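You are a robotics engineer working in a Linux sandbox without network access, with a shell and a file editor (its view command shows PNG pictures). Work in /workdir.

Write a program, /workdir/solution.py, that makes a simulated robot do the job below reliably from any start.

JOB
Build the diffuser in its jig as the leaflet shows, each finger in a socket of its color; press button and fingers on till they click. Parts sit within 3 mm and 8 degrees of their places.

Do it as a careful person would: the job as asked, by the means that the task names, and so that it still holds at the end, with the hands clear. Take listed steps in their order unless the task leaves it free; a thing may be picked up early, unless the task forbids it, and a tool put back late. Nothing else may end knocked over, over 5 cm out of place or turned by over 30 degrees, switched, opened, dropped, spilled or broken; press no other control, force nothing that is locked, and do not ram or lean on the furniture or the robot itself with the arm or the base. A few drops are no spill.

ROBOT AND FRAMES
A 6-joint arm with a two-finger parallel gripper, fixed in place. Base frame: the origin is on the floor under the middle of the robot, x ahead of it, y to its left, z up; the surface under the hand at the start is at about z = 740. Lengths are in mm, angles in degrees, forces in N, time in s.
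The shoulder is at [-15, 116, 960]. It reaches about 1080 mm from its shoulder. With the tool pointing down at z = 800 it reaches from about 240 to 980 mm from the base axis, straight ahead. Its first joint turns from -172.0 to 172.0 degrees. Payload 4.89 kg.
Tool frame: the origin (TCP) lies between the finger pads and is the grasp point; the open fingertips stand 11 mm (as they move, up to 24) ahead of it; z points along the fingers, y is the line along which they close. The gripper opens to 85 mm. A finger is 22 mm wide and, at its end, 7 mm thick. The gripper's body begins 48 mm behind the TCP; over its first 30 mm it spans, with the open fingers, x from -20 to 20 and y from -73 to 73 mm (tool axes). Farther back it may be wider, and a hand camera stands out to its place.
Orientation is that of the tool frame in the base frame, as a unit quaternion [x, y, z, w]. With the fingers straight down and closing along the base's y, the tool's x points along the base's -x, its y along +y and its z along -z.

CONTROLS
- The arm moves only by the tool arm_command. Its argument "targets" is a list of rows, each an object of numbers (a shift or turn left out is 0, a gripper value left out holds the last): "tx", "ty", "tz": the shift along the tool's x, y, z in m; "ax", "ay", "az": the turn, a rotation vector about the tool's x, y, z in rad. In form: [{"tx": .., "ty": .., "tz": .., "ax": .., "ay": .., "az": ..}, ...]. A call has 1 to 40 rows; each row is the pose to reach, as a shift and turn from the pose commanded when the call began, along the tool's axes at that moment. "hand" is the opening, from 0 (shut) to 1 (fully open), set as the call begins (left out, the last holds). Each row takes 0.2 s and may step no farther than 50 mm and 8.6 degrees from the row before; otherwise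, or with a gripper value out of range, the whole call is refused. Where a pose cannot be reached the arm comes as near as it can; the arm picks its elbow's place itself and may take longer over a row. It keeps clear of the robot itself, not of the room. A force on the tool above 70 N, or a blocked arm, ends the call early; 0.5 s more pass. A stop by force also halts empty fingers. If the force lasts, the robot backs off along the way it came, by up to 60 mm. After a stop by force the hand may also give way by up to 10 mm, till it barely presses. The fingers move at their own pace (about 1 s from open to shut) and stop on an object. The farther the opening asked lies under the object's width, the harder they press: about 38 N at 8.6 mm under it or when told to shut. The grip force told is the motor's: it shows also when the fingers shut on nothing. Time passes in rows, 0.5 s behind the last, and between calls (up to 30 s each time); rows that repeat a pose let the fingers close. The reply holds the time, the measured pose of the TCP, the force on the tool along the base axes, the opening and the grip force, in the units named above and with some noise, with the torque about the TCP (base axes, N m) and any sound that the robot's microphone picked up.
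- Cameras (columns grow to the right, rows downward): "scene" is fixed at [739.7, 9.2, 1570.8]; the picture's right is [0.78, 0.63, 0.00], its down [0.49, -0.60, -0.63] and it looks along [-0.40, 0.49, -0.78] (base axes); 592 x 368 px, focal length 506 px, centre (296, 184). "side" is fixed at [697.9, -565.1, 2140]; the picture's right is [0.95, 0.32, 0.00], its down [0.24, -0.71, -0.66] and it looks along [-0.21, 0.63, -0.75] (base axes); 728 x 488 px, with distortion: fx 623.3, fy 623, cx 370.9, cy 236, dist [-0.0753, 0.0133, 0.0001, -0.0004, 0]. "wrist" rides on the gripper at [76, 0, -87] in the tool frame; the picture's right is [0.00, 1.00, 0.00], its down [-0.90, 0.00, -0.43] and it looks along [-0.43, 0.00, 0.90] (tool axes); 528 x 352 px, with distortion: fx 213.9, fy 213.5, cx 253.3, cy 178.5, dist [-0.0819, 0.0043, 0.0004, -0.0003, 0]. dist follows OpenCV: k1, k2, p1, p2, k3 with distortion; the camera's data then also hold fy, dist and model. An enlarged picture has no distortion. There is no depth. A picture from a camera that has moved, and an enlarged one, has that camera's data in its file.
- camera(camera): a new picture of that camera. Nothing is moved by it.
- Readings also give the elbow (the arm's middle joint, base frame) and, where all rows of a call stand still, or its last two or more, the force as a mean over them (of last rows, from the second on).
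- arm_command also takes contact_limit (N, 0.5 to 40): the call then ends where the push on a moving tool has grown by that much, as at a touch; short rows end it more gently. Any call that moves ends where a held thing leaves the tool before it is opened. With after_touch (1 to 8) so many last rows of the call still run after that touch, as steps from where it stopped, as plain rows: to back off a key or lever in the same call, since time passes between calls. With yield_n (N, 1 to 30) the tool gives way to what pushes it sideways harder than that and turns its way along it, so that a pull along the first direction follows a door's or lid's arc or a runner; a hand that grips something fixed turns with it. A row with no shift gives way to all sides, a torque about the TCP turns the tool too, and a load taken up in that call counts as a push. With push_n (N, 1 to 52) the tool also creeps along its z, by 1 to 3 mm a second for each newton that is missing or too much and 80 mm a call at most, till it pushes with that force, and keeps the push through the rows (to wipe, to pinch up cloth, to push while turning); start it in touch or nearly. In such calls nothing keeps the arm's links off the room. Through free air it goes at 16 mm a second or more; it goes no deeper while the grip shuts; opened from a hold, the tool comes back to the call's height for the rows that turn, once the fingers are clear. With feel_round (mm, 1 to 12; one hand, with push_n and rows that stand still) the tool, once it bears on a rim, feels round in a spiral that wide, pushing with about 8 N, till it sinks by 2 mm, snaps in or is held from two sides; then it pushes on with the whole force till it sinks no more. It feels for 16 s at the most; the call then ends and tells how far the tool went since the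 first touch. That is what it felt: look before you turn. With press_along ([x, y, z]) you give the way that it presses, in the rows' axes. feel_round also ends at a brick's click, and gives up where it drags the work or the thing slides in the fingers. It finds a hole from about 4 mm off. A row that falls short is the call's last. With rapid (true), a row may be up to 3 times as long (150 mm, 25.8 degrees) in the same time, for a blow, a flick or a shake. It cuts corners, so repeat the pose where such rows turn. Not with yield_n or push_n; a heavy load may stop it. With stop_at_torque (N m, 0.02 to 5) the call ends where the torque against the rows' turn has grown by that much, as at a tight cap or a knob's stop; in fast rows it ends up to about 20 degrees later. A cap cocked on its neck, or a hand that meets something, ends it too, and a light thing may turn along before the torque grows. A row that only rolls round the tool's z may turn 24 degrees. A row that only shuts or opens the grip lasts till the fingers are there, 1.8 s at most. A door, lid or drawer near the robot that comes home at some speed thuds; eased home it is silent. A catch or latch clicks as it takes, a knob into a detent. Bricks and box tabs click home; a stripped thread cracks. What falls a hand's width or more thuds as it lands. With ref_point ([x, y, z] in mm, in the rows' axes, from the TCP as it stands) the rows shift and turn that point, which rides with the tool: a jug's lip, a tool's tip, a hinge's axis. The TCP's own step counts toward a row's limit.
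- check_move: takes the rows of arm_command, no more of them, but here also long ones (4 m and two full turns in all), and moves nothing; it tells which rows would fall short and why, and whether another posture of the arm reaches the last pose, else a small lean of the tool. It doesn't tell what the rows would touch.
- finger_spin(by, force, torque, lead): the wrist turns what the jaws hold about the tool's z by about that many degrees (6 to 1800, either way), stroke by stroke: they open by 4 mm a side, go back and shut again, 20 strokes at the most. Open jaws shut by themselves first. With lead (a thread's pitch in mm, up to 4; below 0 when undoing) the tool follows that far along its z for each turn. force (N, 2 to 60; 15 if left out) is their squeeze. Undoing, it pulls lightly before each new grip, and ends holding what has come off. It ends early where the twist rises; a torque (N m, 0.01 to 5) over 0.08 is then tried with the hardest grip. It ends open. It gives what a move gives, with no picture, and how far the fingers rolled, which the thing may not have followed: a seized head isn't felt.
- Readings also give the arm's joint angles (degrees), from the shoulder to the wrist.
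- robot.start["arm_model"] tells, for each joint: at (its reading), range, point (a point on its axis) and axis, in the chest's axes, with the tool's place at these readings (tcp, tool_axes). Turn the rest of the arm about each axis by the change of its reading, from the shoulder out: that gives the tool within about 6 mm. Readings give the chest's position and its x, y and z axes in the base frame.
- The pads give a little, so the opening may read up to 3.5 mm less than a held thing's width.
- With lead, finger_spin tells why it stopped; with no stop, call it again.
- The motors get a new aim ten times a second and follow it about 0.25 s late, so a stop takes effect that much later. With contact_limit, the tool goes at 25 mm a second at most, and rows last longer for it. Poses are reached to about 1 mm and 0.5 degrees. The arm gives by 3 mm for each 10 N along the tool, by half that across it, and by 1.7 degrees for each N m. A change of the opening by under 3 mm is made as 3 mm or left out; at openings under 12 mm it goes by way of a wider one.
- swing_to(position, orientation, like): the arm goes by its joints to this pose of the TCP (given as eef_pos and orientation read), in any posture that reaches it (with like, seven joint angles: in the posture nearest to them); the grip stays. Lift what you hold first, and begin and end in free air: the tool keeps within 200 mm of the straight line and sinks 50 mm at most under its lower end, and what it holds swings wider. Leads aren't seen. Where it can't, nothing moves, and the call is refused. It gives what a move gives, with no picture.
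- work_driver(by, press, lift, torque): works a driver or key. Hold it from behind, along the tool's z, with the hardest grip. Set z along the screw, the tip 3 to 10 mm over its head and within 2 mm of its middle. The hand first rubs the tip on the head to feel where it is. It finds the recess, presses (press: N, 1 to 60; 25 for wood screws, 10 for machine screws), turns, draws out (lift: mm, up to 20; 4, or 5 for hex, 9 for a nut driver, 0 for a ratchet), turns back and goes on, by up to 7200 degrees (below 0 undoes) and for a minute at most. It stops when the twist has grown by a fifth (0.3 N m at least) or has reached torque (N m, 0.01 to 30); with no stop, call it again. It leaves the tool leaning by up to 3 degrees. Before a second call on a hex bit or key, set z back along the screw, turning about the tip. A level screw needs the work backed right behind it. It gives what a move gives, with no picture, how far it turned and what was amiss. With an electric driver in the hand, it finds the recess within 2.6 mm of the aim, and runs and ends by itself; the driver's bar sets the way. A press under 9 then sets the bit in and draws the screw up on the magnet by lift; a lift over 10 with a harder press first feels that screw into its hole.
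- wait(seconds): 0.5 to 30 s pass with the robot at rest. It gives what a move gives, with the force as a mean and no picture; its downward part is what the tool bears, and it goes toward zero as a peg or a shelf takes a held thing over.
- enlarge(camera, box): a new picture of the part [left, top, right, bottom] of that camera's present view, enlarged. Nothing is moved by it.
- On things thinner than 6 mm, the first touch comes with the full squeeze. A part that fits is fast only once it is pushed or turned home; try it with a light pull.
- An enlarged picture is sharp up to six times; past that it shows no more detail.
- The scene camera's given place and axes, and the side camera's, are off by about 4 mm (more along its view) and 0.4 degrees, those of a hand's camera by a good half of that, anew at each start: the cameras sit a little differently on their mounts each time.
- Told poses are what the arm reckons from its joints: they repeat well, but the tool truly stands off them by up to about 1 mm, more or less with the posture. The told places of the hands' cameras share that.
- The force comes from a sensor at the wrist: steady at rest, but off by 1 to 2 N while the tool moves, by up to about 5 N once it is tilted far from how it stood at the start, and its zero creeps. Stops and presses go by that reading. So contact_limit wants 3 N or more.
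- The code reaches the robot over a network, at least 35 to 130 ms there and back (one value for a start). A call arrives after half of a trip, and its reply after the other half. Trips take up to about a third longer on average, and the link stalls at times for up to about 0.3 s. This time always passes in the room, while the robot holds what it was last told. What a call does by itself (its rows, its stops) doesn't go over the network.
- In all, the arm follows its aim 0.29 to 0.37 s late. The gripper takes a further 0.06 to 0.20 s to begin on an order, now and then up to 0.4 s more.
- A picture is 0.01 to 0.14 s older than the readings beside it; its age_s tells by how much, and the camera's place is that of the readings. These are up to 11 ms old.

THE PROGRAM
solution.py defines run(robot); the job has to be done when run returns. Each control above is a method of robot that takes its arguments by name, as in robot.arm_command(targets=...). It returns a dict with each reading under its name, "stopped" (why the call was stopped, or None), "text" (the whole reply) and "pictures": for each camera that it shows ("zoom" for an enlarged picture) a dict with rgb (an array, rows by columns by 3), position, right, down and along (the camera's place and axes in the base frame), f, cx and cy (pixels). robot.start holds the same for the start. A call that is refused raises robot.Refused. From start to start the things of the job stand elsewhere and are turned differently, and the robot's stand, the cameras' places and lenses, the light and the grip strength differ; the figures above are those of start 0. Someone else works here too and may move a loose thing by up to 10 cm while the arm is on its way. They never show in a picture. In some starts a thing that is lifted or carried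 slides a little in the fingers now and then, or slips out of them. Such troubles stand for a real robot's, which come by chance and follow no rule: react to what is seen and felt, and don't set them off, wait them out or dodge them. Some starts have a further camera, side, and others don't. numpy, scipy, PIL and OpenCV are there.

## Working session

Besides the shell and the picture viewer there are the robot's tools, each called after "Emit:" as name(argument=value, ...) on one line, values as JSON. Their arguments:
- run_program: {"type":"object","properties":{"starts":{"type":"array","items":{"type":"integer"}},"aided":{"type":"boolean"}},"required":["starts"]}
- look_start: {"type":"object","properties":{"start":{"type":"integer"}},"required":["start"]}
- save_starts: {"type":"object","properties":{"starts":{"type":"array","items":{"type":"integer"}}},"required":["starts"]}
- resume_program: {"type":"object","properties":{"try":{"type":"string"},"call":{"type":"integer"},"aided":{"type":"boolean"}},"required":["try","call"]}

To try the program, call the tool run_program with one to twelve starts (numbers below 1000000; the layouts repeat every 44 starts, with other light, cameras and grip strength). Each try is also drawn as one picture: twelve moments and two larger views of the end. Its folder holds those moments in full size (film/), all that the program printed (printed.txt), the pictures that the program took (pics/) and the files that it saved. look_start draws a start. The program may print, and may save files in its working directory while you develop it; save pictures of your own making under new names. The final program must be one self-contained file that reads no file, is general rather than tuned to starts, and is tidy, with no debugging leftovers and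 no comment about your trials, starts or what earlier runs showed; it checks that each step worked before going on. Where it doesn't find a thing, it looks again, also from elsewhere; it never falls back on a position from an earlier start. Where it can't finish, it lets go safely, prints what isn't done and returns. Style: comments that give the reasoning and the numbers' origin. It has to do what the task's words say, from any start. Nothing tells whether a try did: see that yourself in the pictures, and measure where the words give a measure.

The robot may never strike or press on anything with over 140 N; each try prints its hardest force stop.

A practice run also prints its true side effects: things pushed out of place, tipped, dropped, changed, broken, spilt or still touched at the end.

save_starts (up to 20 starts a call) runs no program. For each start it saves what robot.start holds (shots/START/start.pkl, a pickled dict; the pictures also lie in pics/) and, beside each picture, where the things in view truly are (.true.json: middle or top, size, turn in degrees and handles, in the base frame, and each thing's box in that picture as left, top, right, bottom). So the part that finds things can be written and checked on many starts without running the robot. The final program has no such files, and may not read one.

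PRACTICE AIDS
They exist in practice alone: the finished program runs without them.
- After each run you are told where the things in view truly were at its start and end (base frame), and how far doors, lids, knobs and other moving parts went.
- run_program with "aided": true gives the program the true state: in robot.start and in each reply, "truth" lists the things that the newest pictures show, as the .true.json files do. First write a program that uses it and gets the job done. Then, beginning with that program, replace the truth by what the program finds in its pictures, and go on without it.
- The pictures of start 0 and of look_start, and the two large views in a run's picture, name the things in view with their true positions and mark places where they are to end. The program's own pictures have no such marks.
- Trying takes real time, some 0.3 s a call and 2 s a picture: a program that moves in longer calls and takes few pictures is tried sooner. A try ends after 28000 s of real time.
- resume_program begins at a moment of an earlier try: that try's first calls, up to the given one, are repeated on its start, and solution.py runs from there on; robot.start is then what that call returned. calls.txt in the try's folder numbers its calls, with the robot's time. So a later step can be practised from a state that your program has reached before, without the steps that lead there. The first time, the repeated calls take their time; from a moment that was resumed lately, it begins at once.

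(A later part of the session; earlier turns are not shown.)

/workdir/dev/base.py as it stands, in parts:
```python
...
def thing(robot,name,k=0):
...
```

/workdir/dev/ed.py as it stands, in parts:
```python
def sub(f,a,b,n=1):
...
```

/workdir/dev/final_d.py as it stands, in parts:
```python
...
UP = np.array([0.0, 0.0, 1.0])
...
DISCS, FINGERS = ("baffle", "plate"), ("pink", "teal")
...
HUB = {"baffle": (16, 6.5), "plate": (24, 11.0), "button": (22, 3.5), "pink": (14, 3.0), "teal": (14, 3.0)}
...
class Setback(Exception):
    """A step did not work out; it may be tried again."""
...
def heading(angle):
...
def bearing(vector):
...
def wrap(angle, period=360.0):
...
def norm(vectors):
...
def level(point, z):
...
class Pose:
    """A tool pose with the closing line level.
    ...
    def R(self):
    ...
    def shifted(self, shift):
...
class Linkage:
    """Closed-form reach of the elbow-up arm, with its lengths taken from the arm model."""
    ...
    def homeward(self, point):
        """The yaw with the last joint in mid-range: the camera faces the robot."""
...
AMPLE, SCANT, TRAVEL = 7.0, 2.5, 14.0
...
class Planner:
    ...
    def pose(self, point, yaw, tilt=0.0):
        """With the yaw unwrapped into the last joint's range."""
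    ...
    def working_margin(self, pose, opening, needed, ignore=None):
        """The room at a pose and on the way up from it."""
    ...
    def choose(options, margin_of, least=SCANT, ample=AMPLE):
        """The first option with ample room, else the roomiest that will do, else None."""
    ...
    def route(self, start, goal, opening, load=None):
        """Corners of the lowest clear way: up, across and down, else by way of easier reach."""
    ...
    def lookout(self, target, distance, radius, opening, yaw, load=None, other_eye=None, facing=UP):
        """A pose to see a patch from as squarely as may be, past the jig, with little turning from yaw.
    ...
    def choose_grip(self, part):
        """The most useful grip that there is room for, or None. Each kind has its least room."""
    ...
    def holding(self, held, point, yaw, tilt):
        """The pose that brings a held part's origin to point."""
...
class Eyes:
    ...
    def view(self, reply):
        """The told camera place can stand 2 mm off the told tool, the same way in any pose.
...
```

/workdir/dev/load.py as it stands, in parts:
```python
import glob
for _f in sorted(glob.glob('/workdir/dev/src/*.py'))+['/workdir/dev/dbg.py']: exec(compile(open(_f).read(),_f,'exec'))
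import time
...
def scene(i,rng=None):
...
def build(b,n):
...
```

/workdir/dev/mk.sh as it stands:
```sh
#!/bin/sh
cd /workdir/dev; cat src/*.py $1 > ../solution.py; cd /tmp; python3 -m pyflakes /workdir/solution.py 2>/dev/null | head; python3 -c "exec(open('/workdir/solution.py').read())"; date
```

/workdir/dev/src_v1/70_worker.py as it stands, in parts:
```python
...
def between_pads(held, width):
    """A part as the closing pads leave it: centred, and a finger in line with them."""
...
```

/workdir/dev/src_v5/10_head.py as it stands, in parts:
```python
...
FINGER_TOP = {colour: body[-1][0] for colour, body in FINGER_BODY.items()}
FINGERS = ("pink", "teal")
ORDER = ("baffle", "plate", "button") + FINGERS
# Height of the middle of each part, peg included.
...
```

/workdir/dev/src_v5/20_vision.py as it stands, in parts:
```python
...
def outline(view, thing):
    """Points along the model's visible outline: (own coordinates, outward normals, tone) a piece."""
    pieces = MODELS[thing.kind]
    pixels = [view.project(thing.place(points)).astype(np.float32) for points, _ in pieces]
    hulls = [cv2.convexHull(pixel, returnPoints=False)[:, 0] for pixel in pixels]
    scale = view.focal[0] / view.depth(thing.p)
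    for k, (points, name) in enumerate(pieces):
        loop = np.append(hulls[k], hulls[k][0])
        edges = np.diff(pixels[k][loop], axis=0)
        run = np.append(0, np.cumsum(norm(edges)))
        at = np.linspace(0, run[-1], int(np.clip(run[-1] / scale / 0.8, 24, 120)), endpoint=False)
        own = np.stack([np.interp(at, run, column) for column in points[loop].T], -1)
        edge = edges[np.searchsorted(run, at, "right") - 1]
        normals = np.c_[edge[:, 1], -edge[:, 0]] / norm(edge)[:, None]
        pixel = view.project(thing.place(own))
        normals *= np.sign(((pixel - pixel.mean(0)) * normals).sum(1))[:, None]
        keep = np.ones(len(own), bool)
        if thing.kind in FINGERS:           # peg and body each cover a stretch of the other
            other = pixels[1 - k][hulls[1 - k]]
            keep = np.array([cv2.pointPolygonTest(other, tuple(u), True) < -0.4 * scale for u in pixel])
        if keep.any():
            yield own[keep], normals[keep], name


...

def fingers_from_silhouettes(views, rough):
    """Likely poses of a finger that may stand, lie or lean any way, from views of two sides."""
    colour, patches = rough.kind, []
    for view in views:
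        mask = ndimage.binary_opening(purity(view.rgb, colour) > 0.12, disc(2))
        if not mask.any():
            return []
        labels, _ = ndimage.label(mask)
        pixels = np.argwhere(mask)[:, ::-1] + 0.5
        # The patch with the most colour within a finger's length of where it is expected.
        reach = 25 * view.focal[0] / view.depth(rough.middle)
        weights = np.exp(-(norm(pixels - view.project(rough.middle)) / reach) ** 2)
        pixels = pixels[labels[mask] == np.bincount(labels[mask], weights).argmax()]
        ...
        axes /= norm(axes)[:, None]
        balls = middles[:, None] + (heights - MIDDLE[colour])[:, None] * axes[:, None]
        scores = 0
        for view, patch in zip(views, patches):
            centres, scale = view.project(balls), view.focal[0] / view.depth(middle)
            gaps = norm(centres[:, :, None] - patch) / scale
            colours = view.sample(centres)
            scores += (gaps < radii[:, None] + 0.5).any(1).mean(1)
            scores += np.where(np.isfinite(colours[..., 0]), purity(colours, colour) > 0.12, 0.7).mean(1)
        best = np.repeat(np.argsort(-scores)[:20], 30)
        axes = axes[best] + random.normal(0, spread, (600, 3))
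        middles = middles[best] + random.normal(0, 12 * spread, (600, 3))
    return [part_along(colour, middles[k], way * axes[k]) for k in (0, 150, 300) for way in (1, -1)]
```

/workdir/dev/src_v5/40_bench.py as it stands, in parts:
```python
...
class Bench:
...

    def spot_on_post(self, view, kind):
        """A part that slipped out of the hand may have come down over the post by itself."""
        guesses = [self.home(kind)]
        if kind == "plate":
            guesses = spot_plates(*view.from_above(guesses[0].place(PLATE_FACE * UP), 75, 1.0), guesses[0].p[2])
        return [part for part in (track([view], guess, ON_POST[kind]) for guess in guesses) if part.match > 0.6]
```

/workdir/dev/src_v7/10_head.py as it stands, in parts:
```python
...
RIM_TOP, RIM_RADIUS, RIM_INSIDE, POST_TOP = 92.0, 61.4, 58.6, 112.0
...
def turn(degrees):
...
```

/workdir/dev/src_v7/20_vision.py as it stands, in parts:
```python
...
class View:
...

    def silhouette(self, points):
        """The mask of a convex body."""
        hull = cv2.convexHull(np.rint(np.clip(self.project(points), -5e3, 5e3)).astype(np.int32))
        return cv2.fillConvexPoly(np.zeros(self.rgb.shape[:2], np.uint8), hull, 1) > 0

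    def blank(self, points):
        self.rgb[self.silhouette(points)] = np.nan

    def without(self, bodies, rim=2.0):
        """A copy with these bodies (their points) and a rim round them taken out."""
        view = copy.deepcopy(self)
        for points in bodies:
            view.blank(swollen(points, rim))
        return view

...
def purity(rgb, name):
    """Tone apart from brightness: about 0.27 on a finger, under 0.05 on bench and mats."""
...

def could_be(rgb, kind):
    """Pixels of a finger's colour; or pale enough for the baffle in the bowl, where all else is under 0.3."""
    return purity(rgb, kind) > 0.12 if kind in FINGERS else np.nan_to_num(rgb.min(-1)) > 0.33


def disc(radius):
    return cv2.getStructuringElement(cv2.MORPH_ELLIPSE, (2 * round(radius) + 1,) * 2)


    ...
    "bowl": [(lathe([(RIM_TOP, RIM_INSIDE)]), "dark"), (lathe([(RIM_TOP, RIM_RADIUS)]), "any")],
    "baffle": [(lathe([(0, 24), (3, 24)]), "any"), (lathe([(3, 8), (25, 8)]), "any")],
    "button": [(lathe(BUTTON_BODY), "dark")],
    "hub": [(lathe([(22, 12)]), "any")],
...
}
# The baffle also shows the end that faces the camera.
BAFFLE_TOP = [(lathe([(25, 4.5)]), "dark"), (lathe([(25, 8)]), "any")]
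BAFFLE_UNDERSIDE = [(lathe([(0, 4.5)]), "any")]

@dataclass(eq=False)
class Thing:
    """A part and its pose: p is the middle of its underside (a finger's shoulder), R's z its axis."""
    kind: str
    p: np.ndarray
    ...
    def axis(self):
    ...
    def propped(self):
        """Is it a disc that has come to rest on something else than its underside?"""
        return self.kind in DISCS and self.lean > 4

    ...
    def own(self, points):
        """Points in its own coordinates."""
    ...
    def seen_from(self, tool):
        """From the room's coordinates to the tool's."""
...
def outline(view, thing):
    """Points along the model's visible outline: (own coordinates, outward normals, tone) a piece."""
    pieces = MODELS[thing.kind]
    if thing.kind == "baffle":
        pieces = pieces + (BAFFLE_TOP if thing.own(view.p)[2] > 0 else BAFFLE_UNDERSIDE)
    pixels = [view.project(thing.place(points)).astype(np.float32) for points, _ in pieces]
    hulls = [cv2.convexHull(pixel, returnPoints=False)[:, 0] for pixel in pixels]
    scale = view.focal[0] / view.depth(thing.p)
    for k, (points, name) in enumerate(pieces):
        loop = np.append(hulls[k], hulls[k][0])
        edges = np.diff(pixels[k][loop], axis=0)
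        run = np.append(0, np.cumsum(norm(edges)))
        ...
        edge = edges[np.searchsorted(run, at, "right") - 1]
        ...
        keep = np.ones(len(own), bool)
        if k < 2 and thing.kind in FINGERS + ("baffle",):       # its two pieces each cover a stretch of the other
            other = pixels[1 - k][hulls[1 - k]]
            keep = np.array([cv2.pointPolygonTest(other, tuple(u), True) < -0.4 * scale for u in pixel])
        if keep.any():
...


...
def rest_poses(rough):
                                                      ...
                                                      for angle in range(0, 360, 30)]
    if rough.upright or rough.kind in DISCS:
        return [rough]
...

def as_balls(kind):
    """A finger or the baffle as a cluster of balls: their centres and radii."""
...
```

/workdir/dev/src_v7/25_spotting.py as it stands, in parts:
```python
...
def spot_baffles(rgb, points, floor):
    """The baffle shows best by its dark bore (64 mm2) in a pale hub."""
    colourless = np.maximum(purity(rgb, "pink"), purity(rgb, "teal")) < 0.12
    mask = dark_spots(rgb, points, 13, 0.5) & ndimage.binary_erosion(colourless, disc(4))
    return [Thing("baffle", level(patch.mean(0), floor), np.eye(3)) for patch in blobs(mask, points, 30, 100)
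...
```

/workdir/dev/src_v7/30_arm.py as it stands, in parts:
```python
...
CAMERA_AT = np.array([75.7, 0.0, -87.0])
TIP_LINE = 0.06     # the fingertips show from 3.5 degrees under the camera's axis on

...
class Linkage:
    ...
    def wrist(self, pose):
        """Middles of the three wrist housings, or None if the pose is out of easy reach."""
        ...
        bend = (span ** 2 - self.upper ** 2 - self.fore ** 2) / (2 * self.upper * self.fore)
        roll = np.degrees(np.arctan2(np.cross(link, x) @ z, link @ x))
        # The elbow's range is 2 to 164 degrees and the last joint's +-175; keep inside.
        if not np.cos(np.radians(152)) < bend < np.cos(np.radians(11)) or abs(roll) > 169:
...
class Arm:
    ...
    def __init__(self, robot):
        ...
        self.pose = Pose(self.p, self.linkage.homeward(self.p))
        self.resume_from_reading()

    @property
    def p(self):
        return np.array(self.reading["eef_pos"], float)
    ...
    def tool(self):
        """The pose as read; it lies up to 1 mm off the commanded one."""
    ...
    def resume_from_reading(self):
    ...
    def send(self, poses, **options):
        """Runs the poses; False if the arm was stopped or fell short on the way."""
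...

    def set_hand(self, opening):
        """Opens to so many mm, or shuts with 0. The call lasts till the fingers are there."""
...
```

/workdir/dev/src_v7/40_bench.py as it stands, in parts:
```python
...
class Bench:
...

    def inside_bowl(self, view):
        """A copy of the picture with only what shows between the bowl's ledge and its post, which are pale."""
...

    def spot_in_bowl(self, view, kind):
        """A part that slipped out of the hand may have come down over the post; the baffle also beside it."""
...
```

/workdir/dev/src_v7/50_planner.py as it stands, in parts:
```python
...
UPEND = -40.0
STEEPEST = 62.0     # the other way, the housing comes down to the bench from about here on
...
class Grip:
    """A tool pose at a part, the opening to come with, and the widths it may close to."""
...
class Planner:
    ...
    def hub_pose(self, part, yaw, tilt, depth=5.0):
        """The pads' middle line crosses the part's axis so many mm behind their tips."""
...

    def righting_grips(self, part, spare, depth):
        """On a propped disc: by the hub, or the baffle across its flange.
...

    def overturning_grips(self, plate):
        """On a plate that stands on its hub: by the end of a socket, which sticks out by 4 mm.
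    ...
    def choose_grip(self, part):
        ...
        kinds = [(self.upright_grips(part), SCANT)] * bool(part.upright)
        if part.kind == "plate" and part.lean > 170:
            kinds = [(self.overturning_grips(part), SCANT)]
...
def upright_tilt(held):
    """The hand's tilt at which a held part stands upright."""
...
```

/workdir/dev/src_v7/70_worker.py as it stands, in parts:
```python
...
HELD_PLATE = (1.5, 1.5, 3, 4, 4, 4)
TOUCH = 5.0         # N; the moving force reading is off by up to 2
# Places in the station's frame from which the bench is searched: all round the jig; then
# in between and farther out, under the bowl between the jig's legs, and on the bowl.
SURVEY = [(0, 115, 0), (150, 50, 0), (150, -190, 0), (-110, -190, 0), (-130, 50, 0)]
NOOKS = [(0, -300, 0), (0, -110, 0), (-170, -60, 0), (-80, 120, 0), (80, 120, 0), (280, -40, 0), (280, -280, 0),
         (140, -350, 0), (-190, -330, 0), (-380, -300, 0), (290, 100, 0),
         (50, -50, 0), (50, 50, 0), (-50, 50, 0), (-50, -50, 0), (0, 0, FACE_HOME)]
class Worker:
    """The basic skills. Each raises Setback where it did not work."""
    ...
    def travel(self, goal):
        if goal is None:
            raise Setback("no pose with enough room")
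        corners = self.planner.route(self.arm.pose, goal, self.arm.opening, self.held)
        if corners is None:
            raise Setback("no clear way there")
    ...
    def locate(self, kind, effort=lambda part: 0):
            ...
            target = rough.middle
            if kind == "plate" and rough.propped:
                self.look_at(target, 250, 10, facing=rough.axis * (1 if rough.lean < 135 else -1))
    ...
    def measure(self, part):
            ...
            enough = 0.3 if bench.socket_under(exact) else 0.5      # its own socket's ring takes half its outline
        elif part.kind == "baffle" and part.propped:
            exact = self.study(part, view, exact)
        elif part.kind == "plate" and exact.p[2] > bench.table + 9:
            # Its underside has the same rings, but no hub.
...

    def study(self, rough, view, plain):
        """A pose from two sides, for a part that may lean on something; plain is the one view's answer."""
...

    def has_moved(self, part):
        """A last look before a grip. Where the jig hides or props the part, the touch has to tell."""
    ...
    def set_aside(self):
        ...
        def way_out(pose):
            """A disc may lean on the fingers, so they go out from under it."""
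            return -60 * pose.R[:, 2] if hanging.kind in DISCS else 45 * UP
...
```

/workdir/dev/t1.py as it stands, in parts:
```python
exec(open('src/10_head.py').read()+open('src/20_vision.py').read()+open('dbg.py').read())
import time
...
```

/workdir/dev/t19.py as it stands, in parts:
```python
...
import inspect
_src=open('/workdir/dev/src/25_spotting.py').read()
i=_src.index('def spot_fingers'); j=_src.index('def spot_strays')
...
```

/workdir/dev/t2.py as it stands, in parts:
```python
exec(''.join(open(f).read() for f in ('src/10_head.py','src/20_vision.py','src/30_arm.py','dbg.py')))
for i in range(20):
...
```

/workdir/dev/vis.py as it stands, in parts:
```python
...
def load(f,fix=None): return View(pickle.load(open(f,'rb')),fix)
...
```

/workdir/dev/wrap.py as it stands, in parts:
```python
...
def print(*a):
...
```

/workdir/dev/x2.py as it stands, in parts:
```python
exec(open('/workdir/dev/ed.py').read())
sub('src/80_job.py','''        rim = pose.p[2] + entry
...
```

```bash
cd /workdir/dev; cat > t49.py <<'E'
exec(open('/workdir/dev/load.py').read())
s=pickle.load(open('/workdir/shots/3/start.pkl','rb')); L=Linkage(s)
print(L.offset,L.tool,L.link,s['arm_model']['range'])
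for tilt in (0,-40,50,90):
  for d in (-170,-120,0,120,170):
    p=np.array([307.6,405.2,799.7]); pose=Pose(p,L.homeward(p)+d,tilt)
    x,_,z=pose.R.T; last=pose.p-L.tool*z; spoke=(last-L.base)[:2]; swing=bearing(spoke)-np.degrees(np.arcsin(L.offset/norm(spoke))); side=heading(swing+90); link=np.cross(side,z); n=norm(link); link/=n
    print(tilt,d,round(np.degrees(np.arctan2(np.cross(link,x)@z,link@x))),round(n,2),end=' | ')
  print()
E
python3 t49.py; cd ../runs/055_start3037; sed -n 33,62p calls.txt | tr '\n' ';'; ls pics/*.png | sed -n 16,30p | tr '\n' ' '
```

```text
134.08271133497087 242.0984500000001 99.94742560375656 [[-170.0, 170.0], [-95.0, 112.0], [0.0, 0.0], [2.0, 164.0], [-66.0, 273.0], [-170.0, 170.0], [-175.0, 175.0]]
0 -170 162 1.0 | 0 -120 112 1.0 | 0 0 -8 1.0 | 0 120 -128 1.0 | 0 170 -178 1.0 | 
-40 -170 169 0.99 | -40 -120 134 0.86 | -40 0 -10 0.99 | -40 120 -148 0.92 | -40 170 -179 1.0 | 
50 -170 159 0.92 | 50 -120 83 0.65 | 50 0 -4 1.0 | 50 120 -115 0.68 | 50 170 -178 1.0 | 
90 -170 180 0.77 | 90 -120 0 0.23 | 90 0 0 1.0 | 90 120 -180 0.16 | 90 170 -180 1.0 | 
33 51.6 s arm_command;34 51.7 s enlarge;35 52.0 s enlarge;36 54.0 s arm_command;37 56.0 s arm_command;38 56.0 s enlarge;39 58.2 s arm_command;40 59.5 s arm_command;41 61.5 s arm_command;42 64.0 s arm_command;43 65.7 s arm_command;44 67.0 s arm_command;45 68.8 s arm_command;46 68.8 s enlarge;47 70.6 s arm_command;48 70.6 s enlarge;49 70.8 s enlarge;50 74.4 s arm_command;51 74.4 s enlarge;52 95.0 s arm_command;53 95.0 s enlarge;54 95.4 s enlarge;55 96.7 s arm_command;56 98.7 s arm_command;57 98.7 s enlarge;58 100.9 s arm_command;59 102.2 s arm_command;60 104.2 s arm_command;61 107.3 s arm_command;62 107.4 s enlarge;pics/032_zoom.png pics/034_zoom.png pics/037_zoom.png pics/039_zoom.png pics/042_zoom.png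 pics/043_zoom.png pics/046_zoom.png pics/056_zoom.png pics/059_zoom.png pics/060_zoom.png pics/062_zoom.png pics/065_zoom.png pics/066_zoom.png pics/069_zoom.png pics/076_zoom.png 
```

```bash
cd /workdir/runs/055_start3037/pics; python3 - <<'E'
import cv2,numpy as np
ims=[cv2.resize(cv2.imread(f'{n:03d}_zoom.png'),(400,267)) for n in (46,56,59,60,62,65)]
cv2.imwrite('/workdir/dev/m.png',np.vstack([np.hstack(ims[:3]),np.hstack(ims[3:])]))
E
```

```text
(no output)
```

View /workdir/dev/m.png

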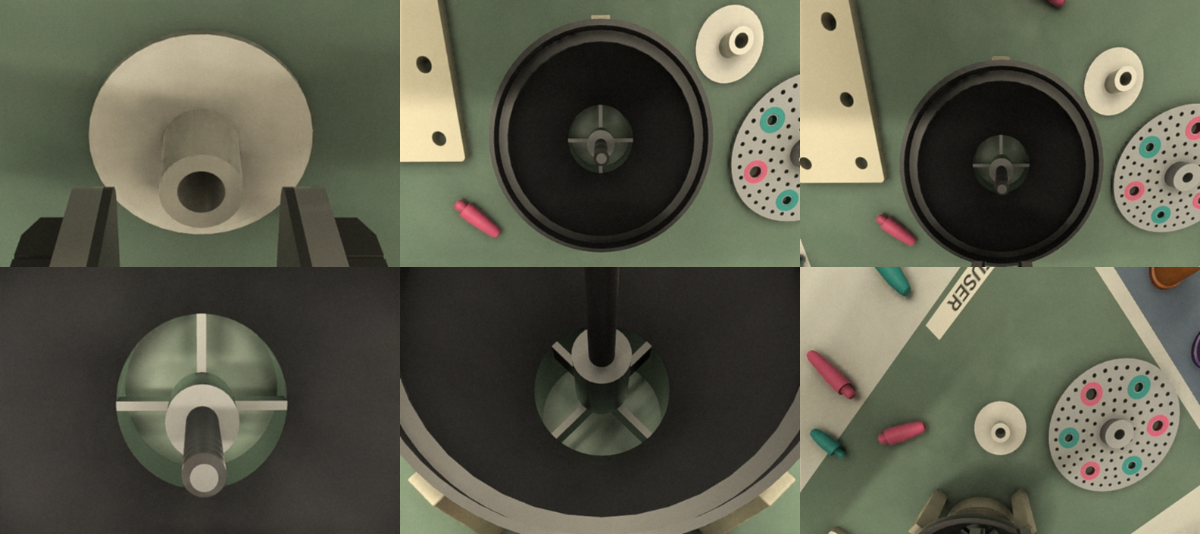

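```bash
cd /workdir/dev; python3 - <<'E'
exec(open('/workdir/dev/ed.py').read())
def between(f,a,b):
    s=open(f).read(); i=s.index(a); return s[i:(s.index(b,i) if b else None)]
def swap(f,a,b,new):
    s=open(f).read(); i=s.index(a); j=s.index(b,i) if b else len(s); open(f,'w').write(s[:i]+new+s[j:])
V='src/20_vision.py'; V5='src_v5/20_vision.py'
swap(V,'    def silhouette(','    def without(',between(V5,'    def blank(','    def without('))
swap(V,'def could_be(','def disc(','''def finger_coloured(rgb, colour):
    return purity(rgb, colour) > 0.12


''')
sub(V,between(V,'    "baffle": [(lathe','    "button"'),between(V5,'    "baffle": [(lathe','    "button"'))
swap(V,'# The baffle also shows the end','\n\n@dataclass(eq=False)\nclass Thing','')
sub(V,'''    if thing.kind == "baffle":
        pieces = pieces + (BAFFLE_TOP if thing.own(view.p)[2] > 0 else BAFFLE_UNDERSIDE)
''','')
sub(V,'''        if k < 2 and thing.kind in FINGERS + ("baffle",):       # its two pieces each cover a stretch of the other
''','''        if thing.kind in FINGERS:           # peg and body each cover a stretch of the other
''')
sub(V,'''        """Is it a disc that has come to rest on something else than its underside?"""
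        return self.kind in DISCS and self.lean > 4''','''        """Is it the plate, come to rest on something else than its underside?"""
        return self.kind == "plate" and self.lean > 4''')
sub(V,'if rough.upright or rough.kind in DISCS:','if rough.upright or rough.propped:')
swap(V,'def as_balls(',None,between(V5,'def fingers_from_silhouettes(',None).replace('purity(view.rgb, colour) > 0.12','finger_coloured(view.rgb, colour)').replace('purity(colours, colour) > 0.12','finger_coloured(colours, colour)'))
s=open('src/25_spotting.py').read().replace('could_be(','finger_coloured(')
open('src/25_spotting.py','w').write(s)
sub('src/25_spotting.py','''    colourless = np.maximum(purity(rgb, "pink"), purity(rgb, "teal")) < 0.12
''','''    colourless = ~finger_coloured(rgb, "pink") & ~finger_coloured(rgb, "teal")
''')
swap('src/40_bench.py','    def inside_bowl(',None,between('src_v5/40_bench.py','    def spot_on_post(',None))
W='src/70_worker.py'
sub(W,'spot_in_bowl','spot_on_post')
sub(W,'''        elif part.kind == "baffle" and part.propped:
            exact = self.study(part, view, exact)
''','')
swap(W,'    def study(','    def has_moved(',between('src_v5/70_worker.py','    def study(','    def has_moved('))
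sub(W,'if kind == "plate" and rough.propped:','if rough.propped:')
P='src/50_planner.py'
swap(P,'    def righting_grips(','    def overturning_grips(','''    def righting_grips(self, plate, spare, depth):
        """By the hub of a propped plate. The hand then swings it as far toward level as it can near the bench."""
        options, hub = [], HUB["plate"][0]
        for turned, tilt in itertools.product(range(0, 360, 15), range(-60, 61, 6)):
            pose = self.pose(plate.p, bearing(plate.axis) + turned, tilt)
            held = plate.seen_from(pose)
            slant, askew = upright_tilt(held), abs(held.axis[1])
            laid_at = np.clip(slant, UPEND, STEEPEST)
            if askew < 0.15 and abs(slant) < 45:        # else the plate's face is in the way
                grip = Grip(self.hub_pose(plate, pose.yaw, tilt, depth), hub + spare, [hub], True, laid_at - tilt)
                options.append((abs(slant) + abs(slant - laid_at) / 2 + 100 * askew, grip))
        return [grip for _, grip in sorted(options, key=lambda option: option[0])]

''')
sub(P,'''        if part.kind == "plate" and part.lean > 170:''','''        if part.propped and part.lean > 170:''')
# headings
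A='src/30_arm.py'
sub(A,'''        roll = np.degrees(np.arctan2(np.cross(link, x) @ z, link @ x))
''','''        about = swing + 180 - pose.yaw      # the last joint's angle for an upright hand; it may be past a stop
        roll = about + wrap(np.degrees(np.arctan2(np.cross(link, x) @ z, link @ x)) - about)
''')
sub(A,'''        else:
            self.resume_from_reading()

''','''        else:
            # One call may turn the hand by over half a circle, so the yaw counts from the nearest row.
            self.pose = min(poses, key=lambda pose: norm(pose.p - self.p) + 100 * norm(pose.R - self.tool.R).max())
            self.resume_from_reading()

''')
sub(A,'''    def set_hand(self, opening):''','''    def ease(self):
        """Backs off the limits of easy reach, where a stop or a small correction has left it past them."""
        for _ in range(8):
            pose = self.pose
            if self.linkage.wrist(pose) is not None:
                break
            spoke = level(pose.p - self.linkage.base, 0)
            outward = np.sign(MID_REACH - norm(spoke)) * spoke / norm(spoke)
            self.send([Pose(pose.p + 3 * (outward + UP), np.clip(self.linkage.homeward(pose.p), *pose.yaw + EASE),
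                            np.clip(0, *pose.tilt + EASE))], contact_limit=TOUCH)

    def set_hand(self, opening):''')
sub(A,'''TIP_LINE = 0.06 ''','''MID_REACH = 600.0
EASE = np.array([-2.0, 2.0])        # degrees a step, where the hand has to turn without a plan
TOUCH = 5.0         # N; the moving force reading is off by up to 2
TIP_LINE = 0.06 ''')
sub(W,'''TOUCH = 5.0         # N; the moving force reading is off by up to 2
''','')
sub(W,'''            raise Setback("no pose with enough room")
''','''            raise Setback("no pose with enough room")
        self.arm.ease()
''')
E
grep -n "DISCS\|could_be\|poses_from" src/*.py; awk 'length>120 {print FILENAME": "FNR": "length}' src/*.py; ./mk.sh wrap.py; sed -n '/^MODELS/,/^class Thing/p' src/20_vision.py
```

```text
src/10_head.py:54:DISCS, FINGERS = ("baffle", "plate"), ("pink", "teal")
src/10_head.py:55:ORDER = DISCS + ("button",) + FINGERS
src/70_worker.py:290:        lies = not hanging.upright and hanging.kind not in DISCS
src/70_worker.py:296:            if part.kind in DISCS:
src/70_worker.py:302:            return -60 * pose.R[:, 2] if hanging.kind in DISCS else 45 * UP
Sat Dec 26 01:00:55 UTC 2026
MODELS = {
    "hole": [(lathe([(0, RACK_HOLE)]), "dark")],
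    "bowl": [(lathe([(RIM_TOP, RIM_INSIDE)]), "dark"), (lathe([(RIM_TOP, RIM_RADIUS)]), "any")],
    "baffle": [(lathe([(25, 4.5)]), "dark"), (lathe([(25, 8)]), "any"), (lathe([(0, 24), (3, 24)]), "any")],
    "button": [(lathe(BUTTON_BODY), "dark")],
    "hub": [(lathe([(22, 12)]), "any")],
    "plate": [(lathe([(PLATE_FACE, SOCKET_RING)], socket_offset(k)), socket_colour(k)) for k in range(6)],
    **{c: [(lathe(FINGER_PEG[c]), c), (lathe(FINGER_BODY[c]), c)] for c in FINGERS},
}


@dataclass(eq=False)
class Thing:
```

```bash
cd /workdir/dev; python3 - <<'E'
exec(open('/workdir/dev/ed.py').read())
sub('src/10_head.py','''DISCS, FINGERS = ("baffle", "plate"), ("pink", "teal")
ORDER = DISCS + ("button",) + FINGERS''','''FINGERS = ("pink", "teal")
ORDER = ("baffle", "plate", "button") + FINGERS''')
W='src/70_worker.py'
sub(W,'hanging.kind not in DISCS','hanging.kind != "plate"')
sub(W,'if part.kind in DISCS:','if part.kind == "plate":')
sub(W,'"""A disc may lean on the fingers, so they go out from under it."""','"""The plate may lean on the fingers, so they go out from under it."""')
sub(W,'hanging.kind in DISCS','hanging.kind == "plate"')
E
./mk.sh wrap.py; ls ../shots | tr '\n' ' '; nproc; cat > t50.py <<'E'
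exec(open('/workdir/dev/load.py').read())
import sys, multiprocessing as mp
class Fake:
    """rows are followed exactly; may stop at a row"""
    def __init__(s,start): s.start=start; s.stop=None; s.p=np.array(start['eef_pos'],float); s.R=Rotation.from_quat(start['orientation']).as_matrix(); s.rng=np.random.default_rng(1); s.n=0
    def arm_command(s,targets,**k):
        s.n+=1; stop=None
        if s.stop is not None and s.stop<len(targets): t=targets[s.stop]; stop='left'; s.stop=None
        else:
            t=targets[-1]
            if s.stop is not None: s.stop-=len(targets)
        s.p=s.p+s.R@np.array([t['tx'],t['ty'],t['tz']])*1000; s.R=s.R@Rotation.from_rotvec([t['ax'],t['ay'],t['az']]).as_matrix()
        if stop: s.p=s.p+s.rng.normal(0,1,3); s.R=s.R@turn(s.rng.normal(0,.3,3))
        return dict(s.start,eef_pos=s.p.tolist(),orientation=Rotation.from_matrix(s.R).as_quat().tolist(),stopped=stop,text='',gripper_width=25.)
def one(arg):
    i,seed=arg; rng=np.random.default_rng(seed); s,b,pl=scene(i,rng); out=[]; n=0
    build(b,4); b.loose=[p for p in b.loose if p.kind in FINGERS]
    f=Fake(s); w=Worker(f); w.bench=b; w.planner=pl; w.arm.opening=25.; f.stop=None
    def go(goal,what,stop):
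        nonlocal n; n+=1
        f.stop=int(rng.integers(0,30)) if stop else None; n0=f.n; off=w.arm.linkage.wrist(w.arm.pose) is None; a=w.arm.pose
        try: w.travel(goal)
        except Setback as e:
            if 'did not get' not in str(e): out.append((i,what,str(e),a.p.round().tolist(),round(a.yaw-pl.linkage.homeward(a.p)),round(a.tilt),goal and (goal.p.round().tolist(),round(goal.yaw-pl.linkage.homeward(goal.p)),round(goal.tilt))))
        if off: out.append('eased')
        f.stop=None
    for part in list(b.loose):
        go(pl.lookout(level(part.middle,b.table),250,24,25,w.arm.pose.yaw),'look',False)
        g=pl.choose_grip(part)
        if g is None: continue
        go(g.hover,'grip',rng.random()<.3)
        place=b.station.place(np.array((SURVEY+NOOKS)[rng.integers(20)],float))
        go(pl.lookout(place,340,20,25,pl.linkage.homeward(place)),'survey %s'%b.station.own(place).round()[:2],rng.random()<.3)
        go(g.hover,'grip',False)
        held=between_pads(part.seen_from(g.pose),14); tilt=upright_tilt(held)
        if not g.shifting:
            opts=((h,w.arm.pose.yaw+t) for t in sorted(range(-180,180,15),key=abs) for h in b.holes)
            best=pl.choose(opts,lambda o,need: pl.working_margin(pl.holding(held,o[0]+14*UP,o[1],tilt),21,need),SCANT+6,AMPLE+6)
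            if best: go(pl.holding(held,*best,tilt).shifted(38*UP),'rack',rng.random()<.7)
            else: out.append((i,'no rack'))
        go(pl.lookout(b.bowl.p+RIM_TOP*UP,190,50,25,w.arm.pose.yaw),'bowl',rng.random()<.3)
    return n,out
if __name__=='__main__':
    ids=sorted(int(d) for d in os.listdir('/workdir/shots') if d.isdigit() and int(d)<20)
    with mp.Pool() as p: r=p.map(one,[(i,k+100*i) for i in ids for k in range(int(sys.argv[1]))],1)
    o=[x for _,l in r for x in l]; print(sum(n for n,_ in r),'moves',o.count('eased'),'eased')
    for x in [x for x in o if x!='eased'][:30]: print(x)
E
sed -i '2s/.*/import sys, os, multiprocessing as mp/' t50.py; export OMP_NUM_THREADS=1 OPENBLAS_NUM_THREADS=1; time timeout 560 python3 t50.py 2 2>&1 | cut -c1-200
```

```text
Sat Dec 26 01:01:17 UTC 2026
0 1 10 11 12 13 14 15 16 17 18 19 2 2000 2001 2002 2003 2004 2005 2006 2007 2008 2009 2010 2011 2012 2013 2014 2015 2016 2017 2018 2019 2020 2021 2022 2023 2024 2025 2026 2027 2028 2029 2030 2031 2032 2033 2034 2035 2036 2037 2038 2039 2040 2041 2042 2043 2044 2045 2046 2047 2048 2049 2050 2051 2052 2053 2054 2055 2056 2057 2058 2059 25 3 4 5 6 61 7 8 9 2
1314 moves 0 eased
real	1m12.765s
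user	2m21.420s
sys	0m0.161s
```

```bash
cd /workdir/dev; export OMP_NUM_THREADS=1 OPENBLAS_NUM_THREADS=1; time timeout 500 python3 t50.py 9 2>&1 | cut -c1-200; cat > t51.py <<'E'
exec(open('/workdir/dev/t50.py').read().split("if __name__")[0])
s,b,pl=scene(3); 
for p,d,tilt in (([307,405,800],161.5,0),([307,405,800],-178,0),([307,405,800],152,-40),([600,700,900],0,-20),([307,405,830],100,66)):
    f=Fake(s); w=Worker(f); w.bench=b; w.planner=pl; p=np.array(p,float); a=Pose(p,pl.linkage.homeward(p)+d,tilt); w.arm.pose=a; w.arm.R=a.R; f.p=p; f.R=a.R
    before=pl.linkage.wrist(a) is None; w.arm.ease(); print(before,f.n,pl.linkage.wrist(w.arm.pose) is None, pl.route(w.arm.pose,pl.lookout(b.bowl.p+RIM_TOP*UP,190,50,25,w.arm.pose.yaw),25) is not None)
E
python3 t51.py
```

```text
5906 moves 0 eased
True 1 False True
True 1 False True
False 0 False True
False 0 False True
True 1 False True
real	5m39.690s
user	11m10.004s
sys	0m0.456s
```

```bash
cd /workdir/dev; export OMP_NUM_THREADS=1 OPENBLAS_NUM_THREADS=1; sed "s#dev/src/#dev/src_v7/#" load.py > /tmp/load7.py; sed "s#/workdir/dev/load.py#/tmp/load7.py#" t50.py > /tmp/t50_old.py; timeout 300 python3 /tmp/t50_old.py 2 2>&1 | cut -c1-160 | head -4
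```

```text
1314 moves 0 eased
(9, 'survey [50. 50.]', 'no clear way there', [260.0, 651.0, 795.0], -330, -42, ([508.0, 713.0, 989.0], 88, 0))
(9, 'grip', 'no clear way there', [260.0, 651.0, 795.0], -330, -42, ([261.0, 650.0, 794.0], 31, -42))
(9, 'rack', 'no clear way there', [260.0, 651.0, 795.0], -330, -42, ([512.0, 521.0, 810.0], 39, 53))
```

```bash
cd /workdir/dev; ./mk.sh; cp ../solution.py final_e.py; rm -rf src_v8; cp -r src src_v8; wc -l ../solution.py; awk 'length>120' ../solution.py
```

```text
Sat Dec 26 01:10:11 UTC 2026
2117 ../solution.py
```

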